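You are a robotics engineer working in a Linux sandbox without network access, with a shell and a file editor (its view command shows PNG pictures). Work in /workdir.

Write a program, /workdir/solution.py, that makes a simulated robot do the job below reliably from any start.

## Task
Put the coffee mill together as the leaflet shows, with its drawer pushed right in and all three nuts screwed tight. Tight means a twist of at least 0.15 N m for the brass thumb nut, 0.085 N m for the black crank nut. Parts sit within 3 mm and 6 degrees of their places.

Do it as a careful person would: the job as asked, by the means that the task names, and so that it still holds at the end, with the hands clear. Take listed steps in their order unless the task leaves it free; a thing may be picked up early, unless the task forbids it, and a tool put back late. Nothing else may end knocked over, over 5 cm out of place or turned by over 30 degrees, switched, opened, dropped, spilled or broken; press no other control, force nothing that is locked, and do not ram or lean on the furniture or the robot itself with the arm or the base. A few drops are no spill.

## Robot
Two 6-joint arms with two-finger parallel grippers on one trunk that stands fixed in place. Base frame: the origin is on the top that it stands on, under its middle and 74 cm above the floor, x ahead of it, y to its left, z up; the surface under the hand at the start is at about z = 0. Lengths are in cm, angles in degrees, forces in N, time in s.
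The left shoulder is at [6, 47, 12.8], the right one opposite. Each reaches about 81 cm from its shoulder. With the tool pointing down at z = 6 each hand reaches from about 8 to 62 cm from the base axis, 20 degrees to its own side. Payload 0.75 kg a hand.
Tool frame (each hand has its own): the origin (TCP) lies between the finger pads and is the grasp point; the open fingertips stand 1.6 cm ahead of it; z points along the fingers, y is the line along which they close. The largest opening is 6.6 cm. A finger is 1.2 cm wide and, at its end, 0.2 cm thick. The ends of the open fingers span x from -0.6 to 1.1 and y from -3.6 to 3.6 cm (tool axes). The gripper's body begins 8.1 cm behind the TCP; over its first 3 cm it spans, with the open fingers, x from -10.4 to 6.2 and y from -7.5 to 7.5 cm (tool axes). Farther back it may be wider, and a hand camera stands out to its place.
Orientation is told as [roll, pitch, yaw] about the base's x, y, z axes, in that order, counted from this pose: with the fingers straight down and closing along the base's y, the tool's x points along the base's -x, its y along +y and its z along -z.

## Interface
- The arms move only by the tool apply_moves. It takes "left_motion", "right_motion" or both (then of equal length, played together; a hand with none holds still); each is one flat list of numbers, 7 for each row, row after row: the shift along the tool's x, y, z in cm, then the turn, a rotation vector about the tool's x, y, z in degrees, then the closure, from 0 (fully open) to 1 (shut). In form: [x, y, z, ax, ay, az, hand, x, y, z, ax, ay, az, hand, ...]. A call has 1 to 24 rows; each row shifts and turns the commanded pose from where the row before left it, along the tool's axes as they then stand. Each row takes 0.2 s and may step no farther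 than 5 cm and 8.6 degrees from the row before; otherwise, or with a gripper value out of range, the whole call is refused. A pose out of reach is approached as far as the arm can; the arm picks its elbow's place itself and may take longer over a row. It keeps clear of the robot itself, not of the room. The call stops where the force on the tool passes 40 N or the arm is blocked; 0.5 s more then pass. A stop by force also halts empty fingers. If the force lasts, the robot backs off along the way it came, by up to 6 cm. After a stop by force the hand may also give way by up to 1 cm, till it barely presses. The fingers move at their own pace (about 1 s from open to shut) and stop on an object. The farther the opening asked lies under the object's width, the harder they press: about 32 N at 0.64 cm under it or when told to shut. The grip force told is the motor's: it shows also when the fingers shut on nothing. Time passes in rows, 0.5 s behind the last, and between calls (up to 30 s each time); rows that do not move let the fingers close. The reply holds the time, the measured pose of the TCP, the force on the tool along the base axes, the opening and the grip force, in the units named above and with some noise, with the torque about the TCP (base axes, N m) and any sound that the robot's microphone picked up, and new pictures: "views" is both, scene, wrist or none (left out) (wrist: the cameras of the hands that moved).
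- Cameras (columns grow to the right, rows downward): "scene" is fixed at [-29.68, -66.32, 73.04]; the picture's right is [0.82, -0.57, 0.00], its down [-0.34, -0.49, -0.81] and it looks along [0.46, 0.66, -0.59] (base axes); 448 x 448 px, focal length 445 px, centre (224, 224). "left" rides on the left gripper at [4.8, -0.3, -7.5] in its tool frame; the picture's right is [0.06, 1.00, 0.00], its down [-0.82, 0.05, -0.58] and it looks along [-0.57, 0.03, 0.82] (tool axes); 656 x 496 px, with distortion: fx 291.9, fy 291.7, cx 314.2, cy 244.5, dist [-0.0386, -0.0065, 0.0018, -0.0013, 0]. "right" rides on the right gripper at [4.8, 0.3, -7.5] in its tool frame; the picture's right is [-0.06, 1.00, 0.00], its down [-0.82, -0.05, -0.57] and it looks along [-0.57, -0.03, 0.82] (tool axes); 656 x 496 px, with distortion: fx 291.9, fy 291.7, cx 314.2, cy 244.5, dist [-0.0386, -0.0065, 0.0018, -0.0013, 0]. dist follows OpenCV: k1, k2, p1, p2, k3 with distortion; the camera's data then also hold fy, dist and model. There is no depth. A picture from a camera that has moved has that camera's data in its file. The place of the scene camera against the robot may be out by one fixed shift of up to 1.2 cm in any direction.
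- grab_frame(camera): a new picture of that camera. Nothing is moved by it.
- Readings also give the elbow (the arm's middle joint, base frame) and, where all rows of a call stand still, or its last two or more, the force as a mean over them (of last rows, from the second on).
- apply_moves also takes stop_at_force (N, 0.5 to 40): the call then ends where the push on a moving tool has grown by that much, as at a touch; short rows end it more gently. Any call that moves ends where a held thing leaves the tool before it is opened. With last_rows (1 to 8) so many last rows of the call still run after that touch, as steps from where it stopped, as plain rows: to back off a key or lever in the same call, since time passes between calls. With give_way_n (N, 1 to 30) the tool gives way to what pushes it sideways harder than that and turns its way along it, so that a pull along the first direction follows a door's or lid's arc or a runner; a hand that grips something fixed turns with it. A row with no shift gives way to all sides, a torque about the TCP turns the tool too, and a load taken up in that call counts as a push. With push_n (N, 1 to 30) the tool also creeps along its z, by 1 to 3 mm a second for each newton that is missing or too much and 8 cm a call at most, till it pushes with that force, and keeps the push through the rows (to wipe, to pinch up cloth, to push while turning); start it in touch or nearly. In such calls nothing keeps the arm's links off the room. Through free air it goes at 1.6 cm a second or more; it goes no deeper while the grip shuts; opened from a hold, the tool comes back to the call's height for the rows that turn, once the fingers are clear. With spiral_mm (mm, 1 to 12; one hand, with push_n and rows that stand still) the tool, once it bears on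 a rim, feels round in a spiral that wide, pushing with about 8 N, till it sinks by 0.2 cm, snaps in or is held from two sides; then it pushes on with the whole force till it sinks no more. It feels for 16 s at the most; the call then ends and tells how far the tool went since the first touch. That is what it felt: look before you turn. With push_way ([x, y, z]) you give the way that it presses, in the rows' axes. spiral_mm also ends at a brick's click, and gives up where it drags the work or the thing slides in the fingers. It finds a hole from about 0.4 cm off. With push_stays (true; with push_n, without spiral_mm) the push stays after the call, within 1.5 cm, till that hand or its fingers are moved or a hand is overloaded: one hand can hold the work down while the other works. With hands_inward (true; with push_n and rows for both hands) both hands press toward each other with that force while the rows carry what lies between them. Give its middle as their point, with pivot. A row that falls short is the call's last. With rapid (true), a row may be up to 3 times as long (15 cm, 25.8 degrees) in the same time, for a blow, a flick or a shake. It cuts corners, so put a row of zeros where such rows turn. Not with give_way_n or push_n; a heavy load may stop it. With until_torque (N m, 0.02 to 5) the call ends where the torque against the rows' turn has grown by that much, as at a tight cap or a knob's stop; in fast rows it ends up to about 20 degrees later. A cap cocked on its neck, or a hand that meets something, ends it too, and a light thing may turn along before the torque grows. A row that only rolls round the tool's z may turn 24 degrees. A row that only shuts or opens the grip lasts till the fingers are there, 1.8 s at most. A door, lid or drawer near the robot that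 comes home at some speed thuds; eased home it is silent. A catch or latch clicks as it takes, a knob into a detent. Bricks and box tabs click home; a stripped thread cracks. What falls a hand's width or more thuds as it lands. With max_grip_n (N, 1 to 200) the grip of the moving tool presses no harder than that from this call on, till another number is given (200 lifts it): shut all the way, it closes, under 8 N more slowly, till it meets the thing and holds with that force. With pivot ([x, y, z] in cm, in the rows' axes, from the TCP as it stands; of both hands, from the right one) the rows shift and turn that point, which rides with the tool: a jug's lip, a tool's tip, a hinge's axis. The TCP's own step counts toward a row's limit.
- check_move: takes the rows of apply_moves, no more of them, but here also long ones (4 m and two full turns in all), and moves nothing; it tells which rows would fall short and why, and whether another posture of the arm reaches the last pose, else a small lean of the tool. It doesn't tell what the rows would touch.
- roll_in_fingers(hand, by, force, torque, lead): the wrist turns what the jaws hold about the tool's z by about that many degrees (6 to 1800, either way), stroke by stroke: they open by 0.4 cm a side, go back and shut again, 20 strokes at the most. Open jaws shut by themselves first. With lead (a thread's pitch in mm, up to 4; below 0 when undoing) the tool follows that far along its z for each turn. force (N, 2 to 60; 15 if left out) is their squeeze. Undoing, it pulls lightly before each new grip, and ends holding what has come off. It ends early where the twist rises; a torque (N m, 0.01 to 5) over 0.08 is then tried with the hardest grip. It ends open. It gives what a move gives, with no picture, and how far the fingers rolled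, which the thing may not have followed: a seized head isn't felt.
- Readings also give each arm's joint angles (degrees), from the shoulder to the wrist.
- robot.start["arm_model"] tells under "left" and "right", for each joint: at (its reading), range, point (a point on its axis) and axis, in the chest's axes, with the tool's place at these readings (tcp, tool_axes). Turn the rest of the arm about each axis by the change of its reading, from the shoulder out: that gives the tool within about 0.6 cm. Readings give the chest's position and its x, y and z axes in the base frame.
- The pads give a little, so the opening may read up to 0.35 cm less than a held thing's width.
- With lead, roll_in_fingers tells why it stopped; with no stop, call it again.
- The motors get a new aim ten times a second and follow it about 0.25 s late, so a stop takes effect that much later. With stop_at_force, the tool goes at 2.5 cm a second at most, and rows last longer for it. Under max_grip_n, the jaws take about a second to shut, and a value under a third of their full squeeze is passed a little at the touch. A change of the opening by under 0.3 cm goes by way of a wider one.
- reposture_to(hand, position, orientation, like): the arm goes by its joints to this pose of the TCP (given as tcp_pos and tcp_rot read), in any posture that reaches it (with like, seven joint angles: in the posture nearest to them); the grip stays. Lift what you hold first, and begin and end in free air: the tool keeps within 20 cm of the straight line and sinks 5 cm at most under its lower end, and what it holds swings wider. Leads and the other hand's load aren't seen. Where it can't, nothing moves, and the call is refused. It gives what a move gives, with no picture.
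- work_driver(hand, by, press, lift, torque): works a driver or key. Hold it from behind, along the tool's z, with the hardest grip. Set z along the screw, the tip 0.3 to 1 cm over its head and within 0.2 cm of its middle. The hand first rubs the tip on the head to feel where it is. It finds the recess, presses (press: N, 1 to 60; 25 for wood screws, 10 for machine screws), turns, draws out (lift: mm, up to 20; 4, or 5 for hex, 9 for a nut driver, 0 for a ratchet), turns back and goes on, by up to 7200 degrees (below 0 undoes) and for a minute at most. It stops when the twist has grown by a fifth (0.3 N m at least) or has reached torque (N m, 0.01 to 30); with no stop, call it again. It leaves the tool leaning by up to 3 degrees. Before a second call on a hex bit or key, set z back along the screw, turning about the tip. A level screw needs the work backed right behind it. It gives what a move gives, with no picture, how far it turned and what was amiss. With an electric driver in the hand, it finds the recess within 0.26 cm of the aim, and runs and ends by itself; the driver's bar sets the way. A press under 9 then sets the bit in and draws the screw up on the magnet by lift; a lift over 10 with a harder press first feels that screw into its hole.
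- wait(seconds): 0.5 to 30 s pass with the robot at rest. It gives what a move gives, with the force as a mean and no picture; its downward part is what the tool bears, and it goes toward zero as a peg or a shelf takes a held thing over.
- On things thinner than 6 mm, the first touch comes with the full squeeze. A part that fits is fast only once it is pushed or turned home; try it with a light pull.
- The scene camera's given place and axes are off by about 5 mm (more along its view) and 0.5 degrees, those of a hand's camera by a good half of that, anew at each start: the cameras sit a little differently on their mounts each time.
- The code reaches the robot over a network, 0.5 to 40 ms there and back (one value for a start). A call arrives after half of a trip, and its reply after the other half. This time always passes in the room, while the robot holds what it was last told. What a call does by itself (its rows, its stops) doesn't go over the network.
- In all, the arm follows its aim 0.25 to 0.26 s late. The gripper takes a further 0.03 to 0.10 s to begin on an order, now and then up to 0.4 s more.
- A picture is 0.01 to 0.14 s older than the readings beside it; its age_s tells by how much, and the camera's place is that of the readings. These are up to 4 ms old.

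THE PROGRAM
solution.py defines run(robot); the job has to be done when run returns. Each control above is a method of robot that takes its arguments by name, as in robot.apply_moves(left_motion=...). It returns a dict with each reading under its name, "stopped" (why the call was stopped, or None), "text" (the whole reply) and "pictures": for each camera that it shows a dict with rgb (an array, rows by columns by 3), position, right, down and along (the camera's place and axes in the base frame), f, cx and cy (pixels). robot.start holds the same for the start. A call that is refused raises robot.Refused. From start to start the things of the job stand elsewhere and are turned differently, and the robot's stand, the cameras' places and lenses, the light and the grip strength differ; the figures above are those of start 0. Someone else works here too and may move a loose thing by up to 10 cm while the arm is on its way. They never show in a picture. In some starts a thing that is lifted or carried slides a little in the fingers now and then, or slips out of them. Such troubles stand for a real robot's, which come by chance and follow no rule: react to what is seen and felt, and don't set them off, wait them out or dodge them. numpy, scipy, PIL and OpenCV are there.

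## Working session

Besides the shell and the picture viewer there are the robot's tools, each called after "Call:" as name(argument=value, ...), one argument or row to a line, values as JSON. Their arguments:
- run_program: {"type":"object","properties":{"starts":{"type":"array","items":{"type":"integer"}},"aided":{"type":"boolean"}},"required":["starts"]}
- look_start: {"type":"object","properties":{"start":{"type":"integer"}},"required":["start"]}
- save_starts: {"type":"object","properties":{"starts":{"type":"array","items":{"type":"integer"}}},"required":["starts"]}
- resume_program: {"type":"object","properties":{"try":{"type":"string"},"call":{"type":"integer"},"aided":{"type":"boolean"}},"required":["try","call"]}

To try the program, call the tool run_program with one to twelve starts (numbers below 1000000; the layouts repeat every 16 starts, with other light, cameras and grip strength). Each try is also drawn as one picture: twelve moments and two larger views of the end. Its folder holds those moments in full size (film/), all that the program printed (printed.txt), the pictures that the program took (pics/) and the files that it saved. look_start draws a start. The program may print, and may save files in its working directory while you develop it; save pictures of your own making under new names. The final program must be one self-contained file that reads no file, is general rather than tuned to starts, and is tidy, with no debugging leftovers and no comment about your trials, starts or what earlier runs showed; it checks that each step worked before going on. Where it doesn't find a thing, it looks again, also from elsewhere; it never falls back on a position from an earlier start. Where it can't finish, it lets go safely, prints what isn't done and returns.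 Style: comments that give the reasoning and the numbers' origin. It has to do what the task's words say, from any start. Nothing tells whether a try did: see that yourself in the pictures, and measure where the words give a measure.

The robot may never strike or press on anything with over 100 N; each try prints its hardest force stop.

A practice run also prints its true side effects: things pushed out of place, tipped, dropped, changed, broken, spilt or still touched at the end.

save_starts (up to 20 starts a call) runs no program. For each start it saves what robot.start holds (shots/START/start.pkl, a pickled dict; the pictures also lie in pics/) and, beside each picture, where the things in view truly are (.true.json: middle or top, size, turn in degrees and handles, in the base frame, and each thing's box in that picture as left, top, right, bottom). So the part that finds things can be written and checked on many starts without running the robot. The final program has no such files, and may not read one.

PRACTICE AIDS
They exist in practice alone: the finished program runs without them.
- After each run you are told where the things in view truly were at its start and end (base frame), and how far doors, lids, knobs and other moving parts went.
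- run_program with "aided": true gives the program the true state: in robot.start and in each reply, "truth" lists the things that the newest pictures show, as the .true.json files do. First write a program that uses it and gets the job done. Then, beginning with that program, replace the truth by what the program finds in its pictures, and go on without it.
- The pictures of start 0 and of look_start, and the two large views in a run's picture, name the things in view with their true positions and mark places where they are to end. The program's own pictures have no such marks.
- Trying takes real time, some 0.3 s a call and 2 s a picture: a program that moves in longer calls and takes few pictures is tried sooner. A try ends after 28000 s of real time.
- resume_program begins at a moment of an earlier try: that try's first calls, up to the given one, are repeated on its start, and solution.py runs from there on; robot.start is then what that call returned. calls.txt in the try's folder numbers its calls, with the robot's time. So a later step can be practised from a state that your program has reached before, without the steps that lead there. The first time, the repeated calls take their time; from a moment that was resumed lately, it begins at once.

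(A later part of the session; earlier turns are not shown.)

```bash
cd /workdir; cat src/h_mill.py
```

```text
# --------------------------------------------------------------------------------------- the assembly

OFFERED = 12.3  # from home: the drawer's far end then clears the case's overhanging top by 1 cm
LEDGE = 1.2  # the height at which the drawer runs
ENTERED = 5.3  # from home: the fingers that hold the drawer then are 0.6 cm from that top
DRAWER_LEAN = -15  # shows the hand's camera the opening, and lets the fingers get nearer to it
STROKE = 160  # the wrist rolls 175 degrees either way


class Assembly(Handling):
    """The leaflet's steps."""

    case_home, case_lost = None, False

    def sight(self, arm, but=()):
        """Looks at the mill.  Returns the picture and the case's pose as this arm has it here."""
        view = arm.look()
        if arm.held:
            self.check_load(arm, view)
        base = inv(view.pose) @ self.case.pose
        parts = {self.case: np.eye(4), **self.mounted}
        load = [(arm.held.shape, inv(arm.mount) @ arm.grasp)] if arm.held else []

        def outline(part):
            others = [(other.shape, base @ pose) for other, pose in parts.items() if other is not part]
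            return Outline(view, part.shape, lambda x: base @ about_top(x) @ parts[part], others + load,
                           wood_inside if part is self.case else any_step)

        large = [part for part in (self.case, self.hopper, self.cover) if part in parts and part not in but]

        def fitted(steps, blurs):
            starts = [np.zeros(6)] + [sign * np.eye(6)[k] * step for k, step in steps.items() for sign in (1, -1)]
            return best_fit(lambda: [outline(part) for part in large], starts, [0.5, 0.5, 0.15, 0.4, 0.4, 2], blurs, 0.75)

        # A wide search can take one of the case's parallel edges for the next, so narrow ones come first.
        fit = fitted({0: 0.6, 1: 0.6}, (5, 3, 2, 1, 0.8))
        if fit.score < 0.7:
            fit = max(fit, fitted({5: 4, 0: 1.3, 1: 1.3}, (9, 6, 4, 2, 1, 0.8)), key=lambda fit: fit.score)
        if fit.score < 0.45:
            self.case_lost = True
            raise Trouble("the mill is not where it was")
        case = self.case.pose @ about_top(fit.x)
        self.case.pose = flat(*apply(case, (0, 0, TOP))[:2], yaw_of(case))
        return view, case

    def inspect(self, view, case, part, sigma, centre=0.0):
        """Fits a mounted part, which may have shifted, and turned about a height on its axis."""
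        base, pivot = inv(view.pose) @ case, frame((0, 0, centre))
        others = [(CASE, base)] + [(shape, inv(view.pose) @ pose) for shape, pose in self.on_case(case, but=[part])]

        def placed(x):
            return self.mounted[part] @ pivot @ twist(x) @ inv(pivot)

        fit = Fit([Outline(view, part.shape, lambda x: base @ placed(x), others)], np.zeros(6), sigma, (5, 3, 2, 1, 0.8))
        fit.pose = placed(fit.x)
        return fit

    def line_up(self, arm, seat, height):
        """Brings the held part down to a height over its seat (in the case's axes), by sight.

        Returns the tool's pose for that seat.
        """
        for attempt in range(4):
            goal = self.sight(arm)[1] @ seat @ inv(arm.grasp)
            off = gap(raised(goal, height + 1.2), arm.tool)
            if norm(off[:2]) > 0.3 or norm(off[3:]) > 1.5 or off[2] > 0.4:
                arm.slide(raised(goal, height + 1.2))
                if norm(off[:2]) > 0.6 or norm(off[3:]) > 3:
                    continue
            arm.glide(goal, height)
            if norm((arm.tool @ arm.grasp - goal @ arm.grasp)[:2, 3]) < 0.08 + 0.03 * attempt:
                break
        return goal

    def insert(self, arm, seat, gate, depth=0.25, keyed=False):
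        """Pushes the held part to within a depth of its seat.  A close fit begins at the height `gate`."""
        tricks = [{}, {"spiral_mm": 4}, {"spiral_mm": 6}]
        if keyed:  # a hexagon meets its hole somewhere within 60 degrees
            tricks[1:1] = {"turn": 40}, {"turn": -45}, {"turn": -30}
        for _ in range(5):
            goal = self.line_up(arm, seat, gate + 0.25)
            height = gate
            for trick in tricks:
                sinking = True
                while sinking:
                    arm.press(4, height, **trick)
                    before, height, trick = height, (arm.tool - goal)[2, 3], {}
                    self.check_hold(arm)
                    if height < depth:
                        return goal
                    sinking = height < before - 0.3
            gate = min(gate, height + 0.1)
            arm.slide(raised(arm.tool, 1.4), pace=0.3)
        raise Trouble(f"the {arm.held.name} does not go in")

    def bring(self, part, seats, height, **how):
        """Takes a part and carries it to a height over the handiest of its seats.  Returns arm and seat."""
        choose = self.chooser(part, [self.case.pose @ seat for seat in seats], height)
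        arm = next((arm for arm in self.arms if arm.held is part), None) or self.take(part, choose, **how)
        best, cloud = choose(arm, inv(arm.grasp)), self.cloud()
        path = best and arm.route(raised(best[1] @ inv(arm.grasp), height), cloud)
        if not path:
            self.put_down(arm)
            raise Trouble(f"the {part.name} lay wrong in the fingers")
        arm.travel(None, cloud, path)
        return arm, inv(self.case.pose) @ best[1]

    def check_seat(self, arm, part, slack=0.35):
        """Looks whether a part that has been let go sits right, and again from higher up if it seems not to.

        Returns that, and where it is.  The fit puts well seated parts up to 0.15 cm high and 4 degrees aslant.
        """
        arm.grip(OPEN)
        for rise in (0, 2.5):
            if rise:
                arm.slide(raised(arm.tool, rise))
            view, case = self.sight(arm, but=[part])
            fit = self.inspect(view, case, part, [0.05, 0.05, slack * 0.6, 2, 2, 1])
            if fit.score > 0.5 and fit.x[2] < slack and norm(fit.x[3:5]) < 5:
                if part in (self.hopper, self.cover):  # later fits lean on these, so their play must be known
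                    self.mounted[part] = flat(*fit.pose[:2, 3], yaw_of(fit.pose), self.mounted[part][2, 3])
                if self.spindle in self.mounted:
                    self.mounted[self.spindle] = self.inspect(view, case, self.spindle, [0.02, 0.02, 0.03, 2, 2, 3]).pose
                return True, case @ fit.pose
        return False, case @ fit.pose

    def mount(self, part, seat, clear, gate, depth=0.25, keyed=False):
        """Lowers a part onto its seat.  Above the height `clear` it touches nothing."""
        arm, seat = self.bring(part, part.alike(seat), clear + 1.5)
        if clear > gate + 1.2:
            over = seat
            if self.spindle in self.mounted:  # first over the spindle's tip, wherever that leans
                over = frame((*(apply(self.mounted[self.spindle], (0, 0, 11.85)) - seat[:3, 3])[:2], 0)) @ seat
            if not arm.glide(self.line_up(arm, over, clear + 0.3), gate + 1.4, 1.2):
                raise Trouble(f"the {part.name} is caught above its seat")
        for _ in range(3):
            goal = self.insert(arm, seat, gate, depth, keyed)
            if keyed:  # turned back to the seat's heading, it takes the spindle along
                arm.slide(raised(goal, (arm.tool - goal)[2, 3]), pace=0.4)
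            self.mounted[part], left_at = seat, arm.tool
            self.let_go(arm, 3.5)
            seated, pose = self.check_seat(arm, part)
            if seated:
                return
            del self.mounted[part]  # it is cocked: draw it out again
            arm.grip(part.grip.width + 1.4)
            arm.glide(left_at, 0, 1)
            if not self.seize(arm, part, pose):
                break
            arm.slide(raised(arm.tool, gate + 0.5), pace=0.3)
        raise Trouble(f"the {part.name} does not sit right")

    # The drawer

    def case_is_at(self, goal, share=1.0):
        off = gap(goal, self.case.pose)
        return norm(off[:2]) < 0.8 * share and abs(off[5]) < 3 * share

    def move_case(self, goal):
        """Draws the case over the table to a pose."""
        if self.case_is_at(goal):
            return
        arm, cloud = self.left, self.cloud(but=[self.case])
        holds = [side @ self.case.hold(yaw) for side in self.case.alike(np.eye(4)) for yaw in self.case.grip.yaws]
        eases = [[self.ease(arm, pose @ hold, OPEN, cloud) for pose in (self.case.pose, goal)] for hold in holds]
        ranked = sorted((-min(pair), k) for k, pair in enumerate(eases) if None not in pair)
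        if not ranked:
            raise Trouble("no hand can move the case")
        hold = holds[ranked[0][1]]
        self.rest(self.other(arm))
        arm.closure = 0.0
        arm.travel(raised(self.case.pose @ hold, 4), self.cloud())
        case = self.sight(arm)[1]
        arm.slide(raised(case @ hold, 3))
        if not arm.glide(case @ hold, 0, 0.6):
            raise Trouble("the fingers don't get into the case's bore")
        arm.grip(0)
        if abs(arm.width - self.case.grip.width) < 0.5:
            for _ in range(4):  # the case turns some 5 degrees in the pinch before it follows
                arm.slide(goal @ inv(self.case.pose) @ arm.tool, pace=0.25)
                self.case.pose = goal
                self.sight(arm)
                if self.case_is_at(goal, 0.4):
                    break
        self.let_go(arm, 4)
        self.sight(arm)
        if not self.case_is_at(goal):
            raise Trouble("the case has not followed the hand")

    def drawer_at(self, distance):
        """The drawer's pose in the case's axes when it is a distance from home."""
        return flat(FRONT - distance, 0, 0, LEDGE)

    def can_offer(self, arm, case):
        """Whether an arm can hold the drawer before the opening of a case that stands so."""
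        here, self.case.pose = self.case.pose, case
        offered, cloud = case @ self.drawer_at(OFFERED), self.cloud(but=[self.drawer])
        self.case.pose = here
        tool = offered @ self.drawer.hold(0, DRAWER_LEAN)
        return (distance_to(cloud, DRAWER.bounds[None], raised(offered, 1), 1) > 0.6
                and self.ease(arm, raised(tool, 1.5), OPEN, cloud) is not None and arm.route(raised(tool, 1), cloud))

    def room_for_drawer(self, arm):
        """The case's nearest pose in which the drawer can be offered to it: the mast stands close before its front."""
        here, others = self.case.pose, self.cloud(but=[self.case])
        without_drawer = self.cloud(but=[self.case, self.drawer])
        least = min(0.8, distance_to(others, CASE.bounds[None], here, 1))
        picking = inv(self.drawer.pose @ self.drawer.hold(0, DRAWER_LEAN))
        moves = itertools.product(range(-2, 8), range(-6, 7), range(-60, 61, 4))
        for dx, dy, turn in sorted(moves, key=lambda move: norm(np.divide(move, (4, 4, 25)))):
            case = frame((dx, dy, 0)) @ here @ flat(0, 0, turn)
            if (distance_to(without_drawer, DRAWER.bounds[None], case @ self.drawer_at(OFFERED), 2) >= 1.5
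                    and all(distance_to(others, CASE.bounds[None], between(here, case, share), 1) >= least
                            for share in (1, 0.7, 0.4))
                    and box_distance(hand_boxes(OPEN), apply(picking @ case, CASE.cloud[::3])) > 1
                    and all(self.can_offer(arm, case @ flat(0, 0, error)) for error in (3, -3))):
                return case
        raise Trouble("there is no room to put the drawer in")

    def enter_drawer(self, arm):
        """Rests the held drawer's far end on the ledge before the opening, and slides it half way in."""
        length = DRAWER.bounds[1, 0]
        dipped = frame((length, 0, -0.15), (0, 2, 0)) @ frame((-length, 0, 0))  # so that the far end finds the floor
        for aside in (0, 0, 0.1, -0.1, 0.2, -0.2):  # the opening leaves it about 0.1 cm a side
            for _ in range(3):
                case = self.sight(arm)[1]
                back, slope = -case[:3, 0], unit(case[:3, 2] * 0.6 - case[:3, 0])
                ledge = case @ self.drawer_at(length + 0.5) @ frame((0, aside, 0)) @ dipped @ inv(arm.grasp)
                off = gap(frame(1.5 * slope) @ ledge, arm.tool)
                arm.slide(frame(1.5 * slope) @ ledge)
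                if norm(off[:3]) < 0.5 and norm(off[3:]) < 1.5:
                    break
            arm.glide(ledge, 0, back=slope)
            arm.glide(frame(-1.9 * back) @ ledge, 0, back=back)
            drawer = inv(self.sight(arm)[1]) @ arm.tool @ arm.grasp
            say("ENTER", drawer[:3, 3], rotvec(drawer), *_true("drawer"), *_true("case"))
            if drawer[0, 3] + length > FRONT + 0.6:  # else it has only pushed the case along
                onward = (ledge - arm.tool)[:3, 3] @ back + FRONT - drawer[0, 3] - ENTERED
                arm.glide(frame(-onward * back) @ ledge, 0, 0.7, back)  # along the line that has worked
                return
            arm.slide(frame(1.5 * slope) @ ledge, pace=0.4)
        raise Trouble("the drawer does not go in")

    def fit_drawer(self):
        """Turns the case clear of the mast and puts the drawer half way in."""
        if self.case_home is None:  # a little toward the middle, so that both arms reach all of it
            self.case_home = frame((0, -np.clip(self.case.pose[1, 3], -2, 2), 0)) @ self.case.pose
        if not any(arm.held for arm in self.arms):
            if self.drawer.pose is None:
                self.seek(self.drawer)
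            arm = self.nearest_arm(self.drawer.pose)
            if not self.can_offer(arm, self.case.pose):
                self.move_case(self.room_for_drawer(arm))
        arm, _ = self.bring(self.drawer, [self.drawer_at(OFFERED)], 1, leans=[DRAWER_LEAN])
        self.enter_drawer(arm)
        self.mounted[self.drawer] = self.drawer_at(FRONT - (inv(self.sight(arm)[1]) @ arm.tool @ arm.grasp)[0, 3])
        self.let_go(arm, 3.5)

    def push_drawer(self):
        """Eases the drawer home with shut fingers on its knob, till the case itself gives way a little."""
        tip = hand_pose((DRAWER.bounds[0, 0], 0, 2.2), 0, -18) @ frame((0.2, 0, -FINGERTIP))
        arm = self.nearest_arm(self.case.pose @ self.mounted[self.drawer])
        for _ in range(4):
            arm.closure = 0.0
            arm.travel(raised(self.case.pose @ self.mounted[self.drawer] @ frame((-1.3, 0, 0)) @ tip, 3.5), self.cloud())
            view, case = self.sight(arm)
            left = FRONT - self.inspect(view, case, self.drawer, [1, 0.05, 0.05, 0.3, 1, 0.5]).pose[0, 3]
            self.mounted[self.drawer] = self.drawer_at(left)
            say("GAP", left, *_true("drawer"), *_true("case"))
            if left < 0.15:
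                return
            goal, back = case @ self.drawer_at(-0.3) @ tip, -case[:3, 0]
            arm.grip(0)
            arm.glide(case @ self.drawer_at(left + 1) @ tip, 0, 1.2)
            arm.glide(goal, 1, 0.8, back)
            arm.glide(goal, 0, 0.3, back)
            self.mounted[self.drawer] = self.drawer_at(max(0, (arm.tool - goal)[:3, 3] @ back - 0.3))
            arm.slide(frame(1.3 * back) @ arm.tool, pace=0.4)
        raise Trouble("the drawer does not go right in")

    # The nuts

    def hold_crank(self):
        """Forks the right hand round the crank's knob, lying nearly level to stay under the other hand's sweep."""
        arm = self.right
        knob = apply(self.case.pose @ self.mounted[self.crank], (6.24, 0, 2.2))
        heading = bearing(arm.hinges[0], knob)
        fork = hand_pose(knob, heading, -75) @ frame((-0.35, 0, 0.5 - FINGERTIP))
        self.rest(self.left)
        arm.closure = 0.0
        arm.travel(raised(fork, 3), self.cloud(), near=np.array([heading * arm.axes[0, 2], 0, 130, 0, -25, 0]))
        if not arm.glide(fork, 0, 1):
            raise Trouble("the hand does not get at the crank's knob")
        say("FORK", arm.joints, gap(arm.tool, fork), *_true("crank"))
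        arm.grip(0, 5)
        width = arm.width
        arm.grip(width + 0.5)
        say("FORKED", width, *_true("crank"), *_true("case"))
        if abs(width - 1.85) > 0.5:
            raise Trouble("the crank's knob is not between the fingers")

    def centre_on(self, arm, nut, height):
        """Puts the open hand, wound back, round a nut at a height over its seat.  Returns its pose for the seat."""
        seat = self.mounted[nut]
        above = raised(self.case.pose @ seat @ nut.hold(0), height + 2.5)
        arm.closure = 1 - (nut.grip.width + 1.2) / OPEN
        if norm((arm.tool - above)[:2, 3]) > 1:
            arm.travel(hand_pose(above[:3, 3], bearing(arm.hinges[0], above[:2, 3])), self.cloud())
        else:
            arm.slide(hand_pose(above[:3, 3], yaw_of(arm.tool @ frame(turn=FINGERS_DOWN))))
        arm.roll(-STROKE - arm.wound)
        for _ in range(3):
            axis = self.sight(arm)[1] @ seat
            goal = axis @ nut.hold(yaw_of(inv(axis) @ arm.tool @ frame(turn=FINGERS_DOWN)))
            arm.slide(raised(goal, height + 1.8))
            arm.glide(goal, height)
            if norm((arm.tool - goal)[:2, 3]) < 0.1:
                break
        return goal

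    def twist_home(self, arm, torque):
        """Turns on with the full grip in small steps, as only a resting wrist reads its torque well.  True if tight."""
        arm.grip(0)
        start, twists = arm.wound, [0.0] * 4  # each reading scatters by 0.02 N m, so four are averaged
        while arm.wound < STROKE + 8 and (arm.wound < start + 25 or np.mean(twists[-4:]) > 0.4 * torque):
            arm.roll(2.5)
            twists.append(-arm.torque @ arm.reading[:3, 2])
            say("  TWIST", arm.wound, twists[-1], *_true(self._nut), *_true("spindle"), *_true("crank"), _txt(arm.reply))
            if np.mean(twists[-4:]) > torque:
                return True
        return False

    def tighten(self, arm, nut, height, torque):
        """Runs a nut down its thread, whose pitch is 0.1 cm, from a height over its seat, and twists it tight."""
        goal, misses = self.centre_on(arm, nut, height), 0
        for _ in range(18):
            arm.grip(0, 10)  # a light grip slips at the seat, where the wrist overshoots its stop
            off = (arm.tool - goal)[:3, 3]
            misses = misses + 1 if arm.width < nut.grip.width - 0.6 else 0
            if misses > 1:
                del self.mounted[nut]
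                raise Trouble(f"the {nut.name} is not on its thread")
            level = max(height - 0.5, -0.2) < off[2] < height + 0.5  # any lower, they would pinch what is under it
            if not level or norm(off[:2]) > 0.5 or abs(arm.width - nut.grip.width) > 0.35:
                say("DRIFT", off, height, arm.width)
                arm.grip(nut.grip.width + 1.2)
                goal = self.centre_on(arm, nut, height)
                continue
            sink = min(0.08, height)
            advance = np.clip(off[2] - height + sink, -0.1, 0.25)  # the aim wanders a little from call to call
            height -= sink
            stopped = arm.roll(STROKE - arm.wound, advance, until_torque=0.07)
            say("STROKE", (arm.tool - goal)[:3, 3], height, arm.width, arm.wound, arm.torque, arm.force.round(), _txt(arm.reply), *_true(nut.name), *_true("spindle"), *_true("case"))
            if (stopped or -arm.torque @ arm.reading[:3, 2] > 0.1) and self.twist_home(arm, torque):
                return
            arm.grip(nut.grip.width + 0.9)
            arm.roll(-STROKE - arm.wound)
        raise Trouble(f"the {nut.name} does not get tight")

    def screw_on(self, nut, seat, gate, torque):
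        """Sets a nut on its stud, whose thread takes it 0.7 cm over its seat, and turns it till it is tight."""
        self._nut = nut.name
        if nut not in self.mounted:
            arm, seat = self.bring(nut, nut.alike(seat), gate + 1.5)
            self.insert(arm, seat, gate, 0.9)
            self.mounted[nut] = seat
            self.let_go(arm, 2.5, 1.2)
        if nut is self.crank_nut:  # the spindle would turn along
            self.hold_crank()
            arm = self.left
        else:
            arm = self.nearest_arm(self.case.pose @ seat)
            self.rest(self.other(arm))
        self.tighten(arm, nut, 0.5, torque)
        if nut is self.crank_nut:
            # The fork has yielded by some 6 degrees, and the spindle, with 13 degrees of play either way in crank and
            # collar, is wedged 4 past it.  Turning the tight nut back and forth sets them all straight again.
            self.right.grip(self.right.width + 2.5)
            arm.roll(-min(6 + 4 + 2 * 13, arm.wound + STROKE + 10))
            arm.roll(13)
            say("SETTLED", *_true("spindle"), *_true("collar"), *_true("crank"), *_true("crank nut"))
        self.let_go(arm, 3.5)
        if not self.check_seat(arm, nut, 0.6)[0]:
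            raise Trouble(f"the {nut.name} is not down on its seat")
        if nut is self.crank_nut:
            self.rest(self.left)
            self.let_go(self.right, 3.5)

    def steps(self):
        def seat(z, yaw=-90):
            return flat(0, 0, yaw, z)

        return [("survey", self.survey),
                ("drawer", self.fit_drawer),
                ("drawer right in", self.push_drawer),
                ("case back in its place", lambda: self.move_case(self.case_home)),
                ("spindle", lambda: self.mount(self.spindle, seat(6.4), 3.6, 1.1)),
                ("ring burr", lambda: self.mount(self.burr, seat(8.6), 9.7, 1.4, 0.8)),
                ("hopper", lambda: self.mount(self.hopper, seat(TOP, -45), 8.3, 1.7)),
                ("first thumb nut", lambda: self.screw_on(self.thumb_nuts[0], flat(*STUDS[0], 0, 10.42), 1.3, 0.21)),
                ("second thumb nut", lambda: self.screw_on(self.thumb_nuts[1], flat(*STUDS[1], 0, 10.42), 1.3, 0.21)),
                ("bush", lambda: self.mount(self.bush, seat(13.2), 5.1, 4.1)),
                ("cover", lambda: self.mount(self.cover, seat(14), 4.3, 1.2)),
                ("collar", lambda: self.mount(self.collar, seat(15.25), 3, 2, keyed=True)),
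                ("crank", lambda: self.mount(self.crank, seat(16.15), 2.1, 1.1, keyed=True)),
                ("crank nut", lambda: self.screw_on(self.crank_nut, seat(17.08), 1.2, 0.12)),
                ("hands clear", self.withdraw)]

    def withdraw(self):
        """Takes both hands out of the way, with any load; empty fingers first open round what they may be at."""
        for arm in self.arms:
            if not arm.held:
                arm.grip(arm.width + 1.4)
            self.rest(arm)

    def find_case(self):
        """Looks from above for a case that may have been moved.  It is taken to have turned by under 45 degrees."""
        self.withdraw()
        for arm, yaw in itertools.product(self.arms, (-70, -25)):
            if not arm.held:
                self.rest(self.other(arm))
                view = self.view_from(arm, apply(self.case.pose, (0, 0, TOP)), 27, yaw * arm.side, above=12)
                fit = view and discover_case(view)
                if fit:
                    turn = wrap(yaw_of(fit.pose) - yaw_of(self.case.pose), 90)
                    self.case.pose = flat(*apply(fit.pose, (0, 0, TOP))[:2], yaw_of(self.case.pose) + turn)
                    return

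    def recover(self):
        """After trouble: learns whether a load is still held, frees empty hands, and finds the mill if it is lost."""
        for arm in self.arms:
            if arm.held:
                arm.grip(0)
                try:
                    self.check_hold(arm)
                except Trouble as trouble:
                    print(trouble)
        if not any(arm.held for arm in self.arms):
            self.withdraw()
        if self.case_lost:
            self.find_case()
            self.case_lost = False

    def give_up(self):
        for arm in self.arms:
            if arm.held:
                self.put_down(arm)
        self.withdraw()

    def persist(self, step):
        """Does a step, with up to five new beginnings.  False if it never works."""
        for attempt in range(6):
            try:
                if attempt:
                    self.recover()
                step()
                return True
            except (Trouble, self.robot.Refused) as trouble:
                print(trouble)
        return False


def run(robot):
    job = Assembly(robot)
    steps = job.steps()
    while steps and job.persist(steps[0][1]):
        del steps[0]
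    if steps:
        job.persist(job.give_up)
        print("Not done:", ", ".join(name for name, _ in steps))
    else:
        print("The mill is put together.")
```

```bash
cd /workdir; cat src/b_vis.py src/d_parts.py
```

```text
# ------------------------------------------------------------------------------------------ pictures

class View:
    """A hand camera's picture.  pose is the camera's best known place; fingers is what they hide."""

    def __init__(self, picture):
        self.rgb = picture["rgb"]
        self.height, self.width = self.rgb.shape[:2]
        self.focal = float(picture["f"]), float(picture["fy"])
        self.centre = float(picture["cx"]), float(picture["cy"])
        self.lens = [float(k) for k in picture["dist"]]
        left, _, right = np.linalg.svd(np.column_stack([picture[axis] for axis in ("right", "down", "along")]))
        self.told = self.pose = frame(picture["position"], left @ right)
        self.smooth = cv2.GaussianBlur(self.rgb.astype(np.float32), (0, 0), 0.7)
        self.fingers = ()

    def pixels(self, points):
        """Where points, given in the camera's axes, show."""
        depth = np.maximum(points[..., 2], 0.3)
        x, y = points[..., 0] / depth, points[..., 1] / depth
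        r2 = np.minimum(x * x + y * y, 2.6)  # past the picture's corner the lens formula folds back
        k1, k2, p1, p2 = self.lens[:4]
        gain = 1 + k1 * r2 + k2 * r2 * r2
        bent = [x * gain + 2 * p1 * x * y + p2 * (r2 + 2 * x * x), y * gain + 2 * p2 * x * y + p1 * (r2 + 2 * y * y)]
        return np.stack([bent[k] * self.focal[k] + self.centre[k] for k in (0, 1)], -1)

    def within(self, pixels, margin=3):
        u, v = pixels[..., 0], pixels[..., 1]
        return (u > margin) & (u < self.width - 1 - margin) & (v > margin) & (v < self.height - 1 - margin)

    def sample(self, pixels, image=None):
        pixels = pixels.astype(np.float32)
        return cv2.remap(self.smooth if image is None else image, pixels[..., 0], pixels[..., 1], cv2.INTER_LINEAR,
                         borderMode=cv2.BORDER_REPLICATE)

    def cover(self, shape, pose):
        """The pixels that a shape covers (pose: in the camera's axes)."""
        mask = np.zeros((self.height, self.width), np.uint8)
        points = apply(pose, shape.corners)
        ahead = (points[shape.triangles, 2] > 0.3).all(1)
        for triangle in np.round(self.pixels(points)[shape.triangles[ahead]]).astype(np.int32):
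            cv2.fillConvexPoly(mask, triangle, 1)
        return mask


# How well a step from one colour (inside) to another (outside) suits an edge.  Logarithms make that
# independent of the light; the 12 keeps the grain of dark pixels from counting.

def any_step(inside, outside):
    return norm(np.log((inside + 12) / (outside + 12)), axis=-1)


def dark_inside(inside, outside):
    return np.log((outside + 12) / (inside + 12)).mean(-1)


def wood_inside(inside, outside):
    step = np.log((inside + 12) / (outside + 12))
    return 2 * np.maximum(step[..., 0] - step[..., 1], 0) + 0.3 * norm(step, axis=-1)


class Outline:
    """A shape's edges against those of a picture.  pose(x) is its place in the camera's axes."""

    def __init__(self, view, shape, pose, others=(), step=any_step, keep=None):
        self.view, self.shape, self.pose, self.step, self.keep = view, shape, pose, step, keep
        self.others, self.drawn = (*view.fingers, *others), None

    def search(self, x, reach):
        """Notes the four strongest edges of the picture within reach pixels across each sample."""
        shape, view, pose = self.shape, self.view, self.pose(x)
        if self.drawn is None or norm(gap(pose, self.drawn) / [1, 1, 1, 10, 10, 10]) > 0.1:
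            self.drawn, self.visible = pose, shape.outline(pose, self.others)
        index, rim = self.visible
        at, ahead, out = (view.pixels(apply(pose, shape.points[index] + 0.01 * way))
                          for way in (0, shape.tangents[index], shape.outward[index]))
        along = unit(ahead - at)
        across = along[:, ::-1] * [1, -1]
        across *= np.where(((out - at) * across).sum(1) < 0, -1, 1)[:, None]
        wanted = np.flatnonzero(view.within(at) & (self.keep(shape.points[index]) if self.keep else True))
        cells = np.round(at[wanted] / 2.5) @ [1, 4096]  # closer samples would only repeat the same pixels
        wanted = wanted[np.unique(cells, return_index=True)[1]]
        self.index, self.at, self.across, along, rim = (a[wanted] for a in (index, at, across, along, rim))
        self.offsets = self.strengths = np.zeros((0, 4))
        if not len(wanted):
            return
        steps = np.arange(-reach - 3, reach + 3.1)
        lines = self.at[:, None] + steps[:, None] * self.across[:, None]
        colour = sum(view.sample(lines + side * along[:, None]) for side in (-1.5, 0, 1.5)) / 3
        slope = norm(colour[:, 2:] - colour[:, :-2], axis=-1)
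        before, peak, after = slope[:, :-2], slope[:, 1:-1], slope[:, 2:]
        inside, outside = colour[:, :-4], colour[:, 4:]
        strength = np.where(rim[:, None], self.step(inside, outside), any_step(inside, outside))
        is_edge = (peak > before) & (peak >= after) & (peak > 4) & view.within(lines[:, 2:-2], 2)
        strength = np.maximum(strength - 0.06, 0) * is_edge  # wood grain and noise stay under 6 %
        offset = steps[2:-2] + is_edge * 0.5 * (before - after) / np.minimum(before - 2 * peak + after, -1e-6)
        best = np.argsort(-strength, axis=1)[:, :4]
        self.offsets = np.take_along_axis(offset, best, 1)
        self.strengths = np.take_along_axis(strength / (strength + 0.25), best, 1)

    def shift(self, x):
        """How far, in pixels across the edge, each sample has gone since the search."""
        return ((self.view.pixels(apply(self.pose(x), self.shape.points[self.index])) - self.at) * self.across).sum(1)

    def hits(self, x, within=1.2):
        return ((np.abs(self.offsets - self.shift(x)[:, None]) < within) & (self.strengths > 0.1)).any(1)

    def match(self, x):
        """How much edge lies right on the outline, per sample; finer than a count of hits."""
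        self.search(x, 3)
        return (self.strengths * np.exp(-2 * self.offsets ** 2)).max(1).sum() / (len(self.index) + 5)


class Fit:
    """Lays outlines on their pictures' edges, starting from x, with a prior of 0 and spread sigma.

    Each round pulls the samples toward the edges within its blur (pixels).  score is the share of
    the samples that end on an edge, count their number, and cov the covariance of x.
    """

    def __init__(self, outlines, x, sigma, blurs):
        x, prior = np.array(x, float), 1 / np.square(np.array(sigma, float))
        for blur in blurs:
            for outline in outlines:
                outline.search(x, int(2.5 * blur + 2))
            slopes = np.column_stack([np.concatenate([o.shift(x + nudge) for o in outlines]) / 1e-3
                                      for nudge in 1e-3 * np.eye(len(x))])
            offsets = np.concatenate([o.offsets for o in outlines])
            strengths = np.concatenate([o.strengths for o in outlines])
            step = np.zeros(len(x))
            for width in blur * np.linspace(1, 0.65, 8):
                pull = strengths * np.exp(-0.5 * ((offsets - (slopes @ step)[:, None]) / width) ** 2)
                total = pull.sum(1)
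                aim = (pull * offsets).sum(1) / (total + 1e-9)
                weight = total / (total + 0.25) / (4 * width ** 2)  # neighbours err alike: four count as one
                normal = (slopes * weight[:, None]).T @ slopes + np.diag(prior)
                step = np.linalg.solve(normal, slopes.T @ (weight * aim) - prior * x)
            x += step
        hits = np.concatenate([o.hits(x) for o in outlines])
        self.outlines, self.x, self.cov = outlines, x, inv(normal)
        self.count, self.score = len(hits), hits.sum() / (len(hits) + 5)


def best_fit(make_outlines, starts, sigma, blurs, enough=1.0):
    """The best of the fits from several starting points."""
    best = None
    for start in starts:
        fit = Fit(make_outlines(), start, sigma, blurs)
        if best is None or fit.score > best.score:
            best = fit
        if best.score >= enough:
            break
    return best


# ----------------------------------------------------------------------------------------- the parts
# Sizes were measured in close pictures.  Each part's origin is the middle of its underside.

TOP = 10.0  # the case's top face; its front faces its own -x
STUDS = ((-5.6, 5.6), (5.6, -5.6))
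FRONT, FLOOR = -6.42, 1.0  # the case's front face and the floor of the drawer's opening

CASE = Shape(
    capped(square(7.5, 0.4, 0), square(7.5, 0.4, 0.93), square(-FRONT, 0, FLOOR),
           square(-FRONT, 0, 8.7), square(7.1, 0.4, 8.7), square(7.1, 0.4, TOP),
           *turned([(2.5, TOP), (2.5, 8.6), (1.7, 8.6), (1.7, 7.4), (0.45, 7.4), (0.45, 6.4)])),
    box(FRONT - 0.002, -6, -2.9, 2.9, FLOOR, 5.5),  # only the rim of the opening
    box(FRONT - 0.03, -6, -3.12, 3.12, 6.65, 8),  # the name plate
    *(capped(*turned([(0.24, TOP), (0.24, 11.7)], stud, 12)) for stud in STUDS), pitch=0.2)

DRAWER = Shape(  # origin: behind the front plate
    capped(rect(0, 10.5, -2.8, 2.8, 0), rect(0, 10.5, -2.8, 2.8, 4.25),
           rect(0.4, 10.1, -2.4, 2.4, 4.25), rect(0.4, 10.1, -2.4, 2.4, 0.4)),
    box(-0.5, 0, -3.3, 3.3, 0, 4.7),
    along_x(capped(*turned([(0.45, 0.5), (0.45, 1.3), (0.9, 1.55), (0.9, 2.35), (0.75, 2.5)], (2.35, 0), 24))), pitch=0.15)

SPINDLE = Shape(
    capped(*turned([(0.4, 0), (0.4, 1.1), (1.54, 1.1), (1.33, 2.3), (0.83, 3.7), (0.52, 3.7), (0.52, 8.9)]),
           hexagon(0.91, 8.9), hexagon(0.91, 10.7), *turned([(0.3, 10.9), (0.3, 11.75), (0.2, 11.85)])))
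BLOCK = Shape(capped(square(3.2, 0.5, 0), square(3.2, 0.5, 1.8)), pitch=0.15)

BURR = Shape(ring(*turned([(1.88, 0), (2.27, 0), (2.4, 0.13), (2.4, 2.05), (2.25, 2.2), (1.88, 2.2)])))

EAR_RIM = np.where((loop(1, 0, n=24)[:, :1] < -0.01) & [True, False, False], 3, loop(1.09, 0, (7.92, 0), 24))
EAR = [ring(loop(0.38, 0, (7.92, 0), 24), EAR_RIM, EAR_RIM + [0, 0, 0.42], loop(0.38, 0.42, (7.92, 0), 24)),
       box(-0.58, 0.58, 1.05, 3.9, 3.5, 3.998)]
HOPPER = Shape(  # the ears lie along x, the bridge along y
    ring(*turned([(2.48, 0), (3.35, 0), (3.35, 0.48), (2.88, 0.48), (3.2, 1.3), (3.7, 2.2), (4.02, 3.1), (4.2, 4),
                  (3.89, 4), (3.4, 2.2), (2.48, 0.4)])),
    ring(*turned([(0.86, 2.8), (1.3, 2.8), (1.3, 4), (0.86, 4)])),
    *EAR, *(loft * [-1, -1, 1] for loft in EAR), pitch=0.12)

THUMB_NUT = Shape(capped(*turned([(0.8, 0), (0.8, 1.3), (1.03, 1.5), (1.03, 2.4), (0.89, 2.65)])))
BUSH = Shape(ring(*turned([(0.56, 0), (0.75, 0), (0.75, 0.8), (1.1, 0.8), (1.1, 1.89), (0.99, 2), (0.56, 2)])))
COVER = Shape(ring(*turned([(1.14, 0), (4.3, 0), (4.3, 0.23), (1.7, 0.32), (1.7, 1.11), (1.61, 1.2), (1.14, 1.2)], n=48)))
COLLAR = Shape(ring(hexagon(0.98, 0), notched(1.94, 0.24, 0), notched(1.94, 0.24, 0.9), hexagon(0.98, 0.9)))
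CRANK = Shape(  # the knob lies toward +x
    ring(hexagon(0.98, 0), loop(1.1, 0), loop(1.1, 0.93), hexagon(0.98, 0.93)),
    box(0.9, 6.8, -0.43, 0.43, 0, 0.45), box(-3.7, -0.9, -0.43, 0.43, 0, 0.45),
    capped(*turned([(1.27, 0), (1.27, 1.1), (1.05, 1.3)], (-3.8, 0))),
    capped(*turned([(0.52, 0.45), (0.6, 1), (0.94, 1.9), (0.96, 2.4), (0.65, 3.08)], (6.24, 0), 24)))
CRANK_NUT = Shape(capped(*turned([(1.12, 0), (1.12, 1), (0.99, 1.4), (0.75, 1.7), (0.42, 1.91), (0.1, 2)])))

# The leaflet stands on an easel, facing its own -x; the robot's mast stands at the base's origin.
LEAFLET = Shape(capped(rect(0, 19.3, -21, 21, 0), rect(13, 14, -21, 21, 26.5)), pitch=0.5)
MAST = Shape(capped(*turned([(4.4, 0), (4.4, 4.2), (3.5, 4.2), (3.3, 10)]), loop(1.7, 10, (-0.5, 0)),
                    loop(1.7, 50, (-20.5, 0))), pitch=9)
ARM_FOOT = Shape(capped(*turned([(10.6, 0), (10.6, 1.2), (6, 1.2), (6, 8), (5, 8), (5, 16)], n=18)), pitch=9)
KEEP_OUT = Shape(capped(*turned([(9.6, 0), (9.6, 15)])), pitch=9)  # what the robot keeps clear round each foot
WALL = Shape(box(51.5, 51.6, -25, 55, 0, 45), pitch=9)  # the table, 60 cm deep, stands against it


# How a part is held: its width there, the place of the fingertips in the part's axes, the hand's yaws
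# against it, and how far toward the camera the part lies on the pads (0.35: their middle; 0: the roll axis).
Grip = namedtuple("Grip", "width point yaws ahead", defaults=(range(-180, 180, 15), 0.35))


class Thing:
    """Something on the table.  It is sought by its colour, in a map of the table at the height `level`.

    period is the least turn after which it looks the same; 0 for round things.
    """

    def __init__(self, name, shape, colour=None, level=0.0, period=0, grip=None):
        self.name, self.shape, self.colour, self.level, self.period = name, shape, colour, level, period
        self.grip = grip
        self.pose = None  # on the table; None while unknown, held or mounted
        self.last_seen = np.array([15.0, 0.0])

    def hold(self, yaw, lean=0):
        """The tool's pose in the part's axes."""
        return hand_pose(self.grip.point, yaw, lean) @ frame((-self.grip.ahead, 0, -FINGERTIP))

    def aim(self, hold, tool):
        """The tool's pose for a hold, as near to its present heading as the thing's pattern allows."""
        step = {0: 1, 60: 30}.get(self.period, self.period)
        return self.pose @ flat(0, 0, step * np.round(yaw_of(inv(self.pose) @ tool @ inv(hold)) / step)) @ hold

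    def alike(self, pose):
        """The poses in which it looks the same as in this one."""
        return [pose @ flat(0, 0, yaw) for yaw in range(0, 360, self.period or 15)]
```

```bash
cd /workdir; cat src/e_find.py src/f_cell.py
```

```text
# ------------------------------------------------------------------------------------ finding things

CELL = 0.25  # the maps of the table have this grid
MAP_X, MAP_Y = np.float32(np.meshgrid(np.arange(-12, 52, CELL), np.arange(-58, 48, CELL)))


def seen_on_map(view, images, level, hidden):
    """A picture's layers, laid on the map at a height; NaN where it does not show the place."""
    back = inv(view.pose).astype(np.float32)
    x, y, z = (MAP_X * row[0] + MAP_Y * row[1] + (level * row[2] + row[3]) for row in back[:3])
    ahead = x * x + y * y < 1.8 * z * np.abs(z)
    maps = np.full((len(images), *MAP_X.shape), np.nan, np.float32)
    if ahead.any():
        pixels = view.pixels(np.stack([x, y, z], -1))
        shown = ahead & view.within(pixels) & (view.sample(pixels, hidden.astype(np.float32)) < 0.01)
        maps[:, shown] = [view.sample(pixels, image.astype(np.float32))[shown] for image in images]
    return maps


def footprint(shape, yaw):
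    """The shape from above as a filter for maps: it weighs its own area against a rim of 0.75 cm."""
    corners = apply(flat(0, 0, yaw), shape.corners)[:, :2] / CELL
    half = int(np.abs(corners).max()) + 5
    area = np.zeros((2 * half + 1,) * 2, np.uint8)
    for triangle in np.round((corners + half)[shape.triangles] * 8).astype(np.int32):
        cv2.fillConvexPoly(area, triangle, 1, shift=3)
    rim = cv2.dilate(area, cv2.getStructuringElement(cv2.MORPH_ELLIPSE, (7, 7))) - area
    return (area / area.sum() - rim / rim.sum()).astype(np.float32)


def likely_places(evidence, shape, yaws, count):
    """The best (score, pose) matches of a shape's footprint with a map of values from 0 to 1."""
    evidence = np.nan_to_num(evidence, nan=0.35).astype(np.float32)
    scores = np.array([cv2.filter2D(evidence, -1, footprint(shape, yaw)) for yaw in yaws])
    best, places = scores.max(0), []
    for _ in range(count):
        at = np.unravel_index(best.argmax(), best.shape)
        places.append((best[at], flat(MAP_X[at], MAP_Y[at], yaws[scores[:, at[0], at[1]].argmax()])))
        best[np.hypot(MAP_X - MAP_X[at], MAP_Y - MAP_Y[at]) < 1.8] = -1
    return places


def ramp(value, low, high):
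    return np.clip((value - low) / (high - low), 0, 1)


def finger_mask(view):
    return cv2.dilate(view.cover(*view.fingers[0]), np.ones((5, 5), np.uint8))


def about_top(x):
    """A small move of the case, about the middle of its top."""
    return frame((0, 0, TOP)) @ twist(x) @ frame((0, 0, -TOP))


def sight_case(view, guess, sigma, blurs, others=(), starts=(np.zeros(6),)):
    """Fits the case in all six freedoms.  The fit's pose is where this picture's camera has it."""
    base = inv(view.pose) @ guess
    fit = best_fit(lambda: [Outline(view, CASE, lambda x: base @ about_top(x), others, wood_inside)],
                   starts, sigma, blurs, enough=0.85)
    fit.view, fit.seen, fit.pose = view, base @ about_top(fit.x), guess @ about_top(fit.x)
    return fit


def discover_case(view):
    """Finds the case, but for quarter turns, in a picture from above, by its red wood; None if it isn't there."""
    redness = ramp(np.log((view.smooth[..., 0] + 8) / (view.smooth[..., 1] + 8)), 0.1, 0.3)
    top = Shape(box(-7.1, 7.1, -7.1, 7.1, 0, 1), pitch=9)
    places = likely_places(seen_on_map(view, [redness], TOP, finger_mask(view))[0], top, range(-45, 45, 5), 2)
    fit = max((sight_case(view, place, [1, 1, 1, 4, 4, 4], (10, 6, 4, 2, 1, 0.8)) for _, place in places),
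              key=lambda fit: fit.score)
    return fit if fit.score > 0.6 and fit.count > 120 else None


def face_case(sightings):
    """Turns the sightings so that the studs stand where they show, with the front toward the robot."""
    def quarters(fit):
        first = 90 * np.round((yaw_of(sightings[0].pose) - yaw_of(fit.pose)) / 90)
        return [flat(0, 0, first + extra) for extra in (0, -90 * np.sign(yaw_of(sightings[0].pose)))]

    def stud_hits(fit, quarter):
        studs = Outline(fit.view, CASE, lambda x: fit.seen @ quarter, keep=lambda points: points[:, 2] > TOP + 0.1)
        studs.search(None, 3)
        return (studs.strengths * (np.abs(studs.offsets) < 1.2)).max(1).sum()

    choice = np.argmax(np.sum([[stud_hits(fit, quarter) for quarter in quarters(fit)] for fit in sightings], axis=0))
    return [sight_case(fit.view, fit.pose @ quarters(fit)[choice], [1, 1, 1, 4, 4, 4], (2, 1, 0.8)) for fit in sightings]


def calibrate(sightings):
    """Sets the arms' errors so that all sightings agree on one case standing on the table; returns that.

    The wrist's readings are up to several degrees off, those of the big joints under one.
    """
    arms = list(dict.fromkeys(fit.view.arm for fit in sightings))
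    sigma = np.r_[np.tile([1, 0.7, 0.7, 3, 3, 3, 0.1, 0.1, 0.15], len(arms)), 99, 99, 999]
    floor = np.diag(np.square([0.06, 0.06, 0.04, 0.15, 0.15, 0.15]))  # what joint offsets can't explain
    whiten = [np.linalg.cholesky(inv(fit.cov + floor)).T for fit in sightings]
    top = frame((0, 0, TOP))

    def misfit(x):
        rows = []
        for fit, weights in zip(sightings, whiten):
            arm = fit.view.arm
            seen = arm.tool_at(fit.view.joints, x[9 * arms.index(arm):][:9]) @ arm.mount @ fit.seen
            rows.append(weights @ gap(inv(flat(*x[-3:]) @ top) @ seen @ top, np.eye(4)))
        return np.r_[np.ravel(rows), x / sigma]

    first = sightings[0].pose
    x = np.r_[np.zeros(9 * len(arms)), first[:2, 3], yaw_of(first)]
    for _ in range(4):
        now = misfit(x)
        slopes = np.column_stack([(misfit(x + nudge) - now) / 1e-3 for nudge in 1e-3 * np.eye(len(x))])
        x -= np.linalg.lstsq(slopes, now, rcond=None)[0]
    for k, arm in enumerate(arms):
        arm.errors = x[9 * k:9 * k + 9]
    return flat(*x[-3:]), np.sqrt(np.square(misfit(x)[:6 * len(sightings)]).reshape(-1, 6).mean(1))


def colour_maps(view, hidden):
    """How well each pixel suits each kind of thing, from 0 to 1, judged against the table's colour.

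    The limits lie between what the table (shadows included) and the parts show in many lights.
    """
    logs = np.log(view.smooth + 8)
    layers = logs[..., 0] - logs[..., 1], logs[..., 2] - logs[..., 1], logs[..., 1]
    work = (MAP_X > -3) & (MAP_X < 30) & (np.abs(MAP_Y) < 36)
    on_table = seen_on_map(view, layers, 0, hidden)[:, work]
    on_table = on_table[:, ~np.isnan(on_table[0])]
    table = np.median(on_table, axis=1) if on_table.size else np.median(layers, axis=(1, 2))
    red, blue, light = (layer - usual for layer, usual in zip(layers, table))
    maps = {"any": np.maximum(ramp(np.hypot(red, blue), 0.06, 0.16), ramp(-light, 0.8, 1.2)),
            "green": ramp(-red, 0.08, 0.2),
            "brass": ramp(-blue, 0.15, 0.4),
            "beech": ramp(red, 0.08, 0.18) * ramp(-blue, -0.12, -0.02) * ramp(blue, -0.55, -0.4),
            "black": ramp(-light, 0.25, 0.7) * ramp(blue, -0.08, 0.02) * ramp(red, -0.14, -0.06),
            "steel": ramp(blue, 0.04, 0.14),
            "white": ramp(blue, 0.04, 0.14) * ramp(light, -0.8, -0.3)}
    return {kind: image.astype(np.float16) for kind, image in maps.items()}


def in_camera(view, known):
    """(shape, pose) pairs in a camera's axes, less those that can't be in its picture."""
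    placed = [(shape, inv(view.pose) @ pose) for shape, pose in known]
    return [(shape, pose) for shape, pose in placed if view.within(view.pixels(apply(pose, shape.cloud[::7]))).any()]


def locate(shape, guess, views, known, blurs=(8, 5, 3, 2, 1, 0.8), shake=0.15):
    """Fits a shape that rests on the table.  Each camera may be turned a little (shake, degrees)."""
    def placed(x):
        return frame(x[:3]) @ guess @ flat(0, 0, x[3])

    def outline(k, view):
        return Outline(view, shape, lambda x: frame(turn=(*x[4 + 2 * k:6 + 2 * k], 0)) @ inv(view.pose) @ placed(x),
                       in_camera(view, known))

    fit = Fit([outline(k, view) for k, view in enumerate(views)], np.zeros(4 + 2 * len(views)),
              [1, 1, 0.1, 10] + [shake] * 2 * len(views), blurs)
    fit.pose = placed(fit.x)
    return fit


class Search:
    """Seeks things on the table in a set of pictures.  known: (shape, pose) of what is accounted for."""

    def __init__(self, views, known):
        self.views, self.known = views, []
        self.hidden = [finger_mask(view) for view in views]
        for shape, pose in known:
            self.account_for(shape, pose)
        self.colours = [colour_maps(view, hidden) for view, hidden in zip(views, self.hidden)]

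    def account_for(self, shape, pose):
        self.known.append((shape, pose))
        for view, hidden in zip(self.views, self.hidden):
            hidden |= cv2.dilate(view.cover(shape, inv(view.pose) @ pose), np.ones((3, 3), np.uint8))

    def evidence(self, thing):
        """A place counts if no picture shows bare table there, and if it shows the right colour."""
        maps = np.ma.masked_invalid([seen_on_map(view, (colours["any"], colours[thing.colour]), thing.level, hidden)
                                     for view, colours, hidden in zip(self.views, self.colours, self.hidden)])
        return ((maps[:, 0].min(0) + maps[:, 1].mean(0)) / 2).filled(np.nan)

    def shown(self, shape, pose):
        """(view, share of the shape in sight, its colours) for the three pictures that show it best."""
        found = []
        for view, colours, hidden in zip(self.views, self.colours, self.hidden):
            points = apply(inv(view.pose) @ pose, shape.cloud)
            pixels = view.pixels(points)
            column, row = np.round(pixels[view.within(pixels) & (points[:, 2] > 1)]).astype(int).T
            free = hidden[row, column] == 0
            share = free.sum() / len(points)
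            if share > 0.4:
                found.append((share ** 2 / norm(points.mean(0)), view,
                              {kind: image[row[free], column[free]].mean(dtype=float) for kind, image in colours.items()}))
        return [entry[1:] for entry in sorted(found, key=lambda entry: -entry[0])[:3]]

    def judge(self, thing, guess):
        """Fits the thing near a guess.  The fit's worth, 0 to 1, joins its edges and its colour."""
        shown = self.shown(thing.shape, guess)
        if not shown:
            return None
        near = [(shape, pose) for shape, pose in self.known if norm((pose - guess)[:3, 3]) < 25]
        fit = locate(thing.shape, guess, [view for view, _ in shown], near, shake=0.3)
        colour = np.mean([colours[thing.colour] for _, colours in self.shown(thing.shape, fit.pose) or shown])
        fit.worth = fit.score * np.sqrt(colour)
        return fit

    def find(self, thing):
        """The best fit at the likeliest places, or None."""
        yaws = np.arange(0, thing.period, 7.5) if thing.period else [0]
        ways = [np.eye(4)]
        if thing.period == 360:  # a footprint hardly tells one end from the other
            ways.append(flat(*thing.shape.bounds.sum(0)[:2], 180))
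        best = None
        for match, place in likely_places(self.evidence(thing), thing.shape, yaws, 5):
            if match < 0.12 or (best and best.worth > 0.6):
                break
            fits = filter(None, [best] + [self.judge(thing, place @ way) for way in ways])
            best = max(fits, key=lambda fit: fit.worth, default=None)
        return best if best and best.worth > 0.4 and best.count > 40 else None


# ------------------------------------------------------------------------------- what stands where

class Cell:
    """The two arms and all that is known about the table."""

    def __init__(self, robot):
        self.robot = robot
        self.arms = self.left, self.right = Arm(robot, "left"), Arm(robot, "right")
        # The case is too wide for the hand, which pinches the wood between its bore and an edge of its top.
        self.case = Thing("case", CASE, period=90, grip=Grip(4.65, (0, 4.8, TOP - 1), (0, 180)))
        self.leaflet = Thing("leaflet", LEAFLET, "any", 0.3)
        self.hopper = Thing("hopper", HOPPER, "green", 0.4, 180, Grip(2.6, (0, 0, 3), (90, -90, 75, 105, -75, -105)))
        self.drawer = Thing("drawer", DRAWER, "beech", 2, 360, Grip(5.6, (2, 0, 2.3), (0,)))
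        self.block = Thing("spindle block", BLOCK, "beech", 1.5, 90)
        self.spindle = Thing("spindle", SPINDLE, "steel", 1, 60, Grip(1.04, (0, 0, 5.9)))
        self.cover = Thing("cover", COVER, "brass", 0.2, 0, Grip(3.4, (0, 0, 0.5)))
        self.crank = Thing("crank", CRANK, "steel", 0.4, 360, Grip(2.2, (0, 0, 0.25), (0, 180, 15, -15, 165, -165), 0.15))
        self.burr = Thing("ring burr", BURR, "black", 2.1, 0, Grip(4.8, (0, 0, 1.1)))
        self.collar = Thing("collar", COLLAR, "black", 0.6, 60, Grip(3.7, (0, 0, 0.2), range(-165, 180, 30), 0.15))
        self.crank_nut = Thing("crank nut", CRANK_NUT, "black", 1, 0, Grip(2.24, (0, 0, 0.25), ahead=0.1))
        self.bush = Thing("bush", BUSH, "white", 1.7, 0, Grip(2.2, (0, 0, 1.05)))
        self.thumb_nuts = [Thing("thumb nut", THUMB_NUT, "brass", 2, 0, Grip(2.06, (0, 0, 1.1), ahead=0)) for _ in STUDS]
        # Large things are sought first: their knobs and bosses could pass for the small ones.
        self.loose = [self.hopper, self.drawer, self.block, self.spindle, self.cover, self.crank, self.burr,
                      self.collar, self.crank_nut, self.bush, *self.thumb_nuts]
        self.mounted = {}  # part: its pose in the case's axes
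        self.surveyed = False

    def on_case(self, case=None, but=()):
        case = self.case.pose if case is None else case
        return [(part.shape, case @ pose) for part, pose in self.mounted.items() if part not in but]

    def known(self, but=()):
        """(shape, pose) of everything whose place is known."""
        things = [thing for thing in (self.case, self.leaflet, *self.loose) if thing.pose is not None and thing not in but]
        return [(MAST, frame()), *((ARM_FOOT, flat(*arm.hinges[0, :2])) for arm in self.arms),
                *((thing.shape, thing.pose) for thing in things), *self.on_case(but=but)]

    def cloud(self, but=()):
        """Points on everything that a hand must keep clear of."""
        points = [apply(pose, shape.cloud) for shape, pose in self.known(but)] + [WALL.cloud]
        points += [apply(flat(*arm.hinges[0, :2]), KEEP_OUT.cloud) for arm in self.arms]
        if not self.surveyed:  # parts are under 13 cm high, and the leaflet stands at the far side
            points += [Shape(box(-6, 45, -40, 40, 12, 13), box(38, 55, -55, 8, 0, 27), pitch=9).cloud]
        return cKDTree(np.concatenate(points), leafsize=32, balanced_tree=False)

    def rest(self, arm):
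        if norm((arm.tool - arm.rest_pose())[:3, 3]) > 2:
            arm.travel(arm.rest_pose(), self.cloud())

    def other(self, arm):
        return self.right if arm is self.left else self.left

    def nearest_arm(self, pose):
        return min(self.arms, key=lambda arm: norm(arm.hinges[0] - pose[:3, 3]))

    def view_from(self, arm, target, distance, yaw, lean=0, above=22):
        """A picture of a target, from as near the wanted side as the arm can get; None if it can't."""
        cloud = self.cloud()
        for turn, more in itertools.product((0, 20, -20, 45, -45), (0, 7, -7, 15, -15)):
            pose = arm.viewpoint(target, distance, yaw + turn, lean + more, above)
            path = arm.clearance(pose, cloud) > 1.5 and arm.route(pose, cloud)
            if path:
                arm.travel(pose, cloud, path)
                return arm.look()
        return None

    def tour(self, arm, stops, turn=0):
        """Pictures from a list of stops given for the left arm; the right arm's are their mirror image."""
        self.rest(self.other(arm))
        views = [self.view_from(arm, (x, y * arm.side, z), distance, (yaw + turn) * arm.side, lean, above)
                 for (x, y, z), distance, yaw, lean, above in stops]
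        return [view for view in views if view]

    def survey(self):
        """Finds the case, learns the arms' errors from it, and finds the parts."""
        # target, distance, yaw, lean, degrees above the picture's middle
        middle = [((19, 0, TOP), 23, -70, 0, 12), ((19, 0, TOP), 20, -10, 0, 10), ((19, 0, TOP), 20, -135, 0, 8)]
        views, sightings = [], []
        for arm in self.arms:
            for turn in (0, 25, -25):
                new = self.tour(arm, middle, turn)
                views += new
                sightings += filter(None, map(discover_case, new))
                if sum(fit.view.arm is arm for fit in sightings) >= 3:
                    break
            else:
                raise Trouble(f"the {arm.name} hand's camera does not find the case")
            views += self.tour(arm, self.SIDE_STOPS)
        sightings = face_case(sightings)
        self.case.pose, misfits = calibrate(sightings)
        while misfits.max() > 4 and len(sightings) > 4:  # one that disagrees is a wrong fit
            del sightings[misfits.argmax()]
            self.case.pose, misfits = calibrate(sightings)
        for view in views:
            view.pose = view.arm.tool_at(view.joints) @ view.arm.mount
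        search = Search(views, self.known())
        self.leaflet.pose = likely_places(search.evidence(self.leaflet), LEAFLET, range(-20, 21, 4), 1)[0][1]
        search.account_for(LEAFLET, self.leaflet.pose)
        self.surveyed = True
        self.identify(search, [thing for thing in self.loose if thing is not self.spindle])

    SIDE_STOPS = [((6, 12, 0), 30, -100, 0, 22), ((7, 22, 0), 28, -170, 0, 22), ((20, 20, 0), 30, -170, 0, 24),
                  ((5, 30, 0), 28, -100, 14, 24), ((20, 30, 0), 29, -60, 10, 24), ((32, 16, 0), 31, -20, 0, 24)]

    def identify(self, search, things):
        for thing in things:
            fit = search.find(thing)
            thing.pose = fit.pose if fit else None
            if fit:
                search.account_for(thing.shape, thing.pose)
            if fit and thing is self.block:
                self.spindle.pose = raised(thing.pose, 0.7)
                search.account_for(SPINDLE, self.spindle.pose)
```

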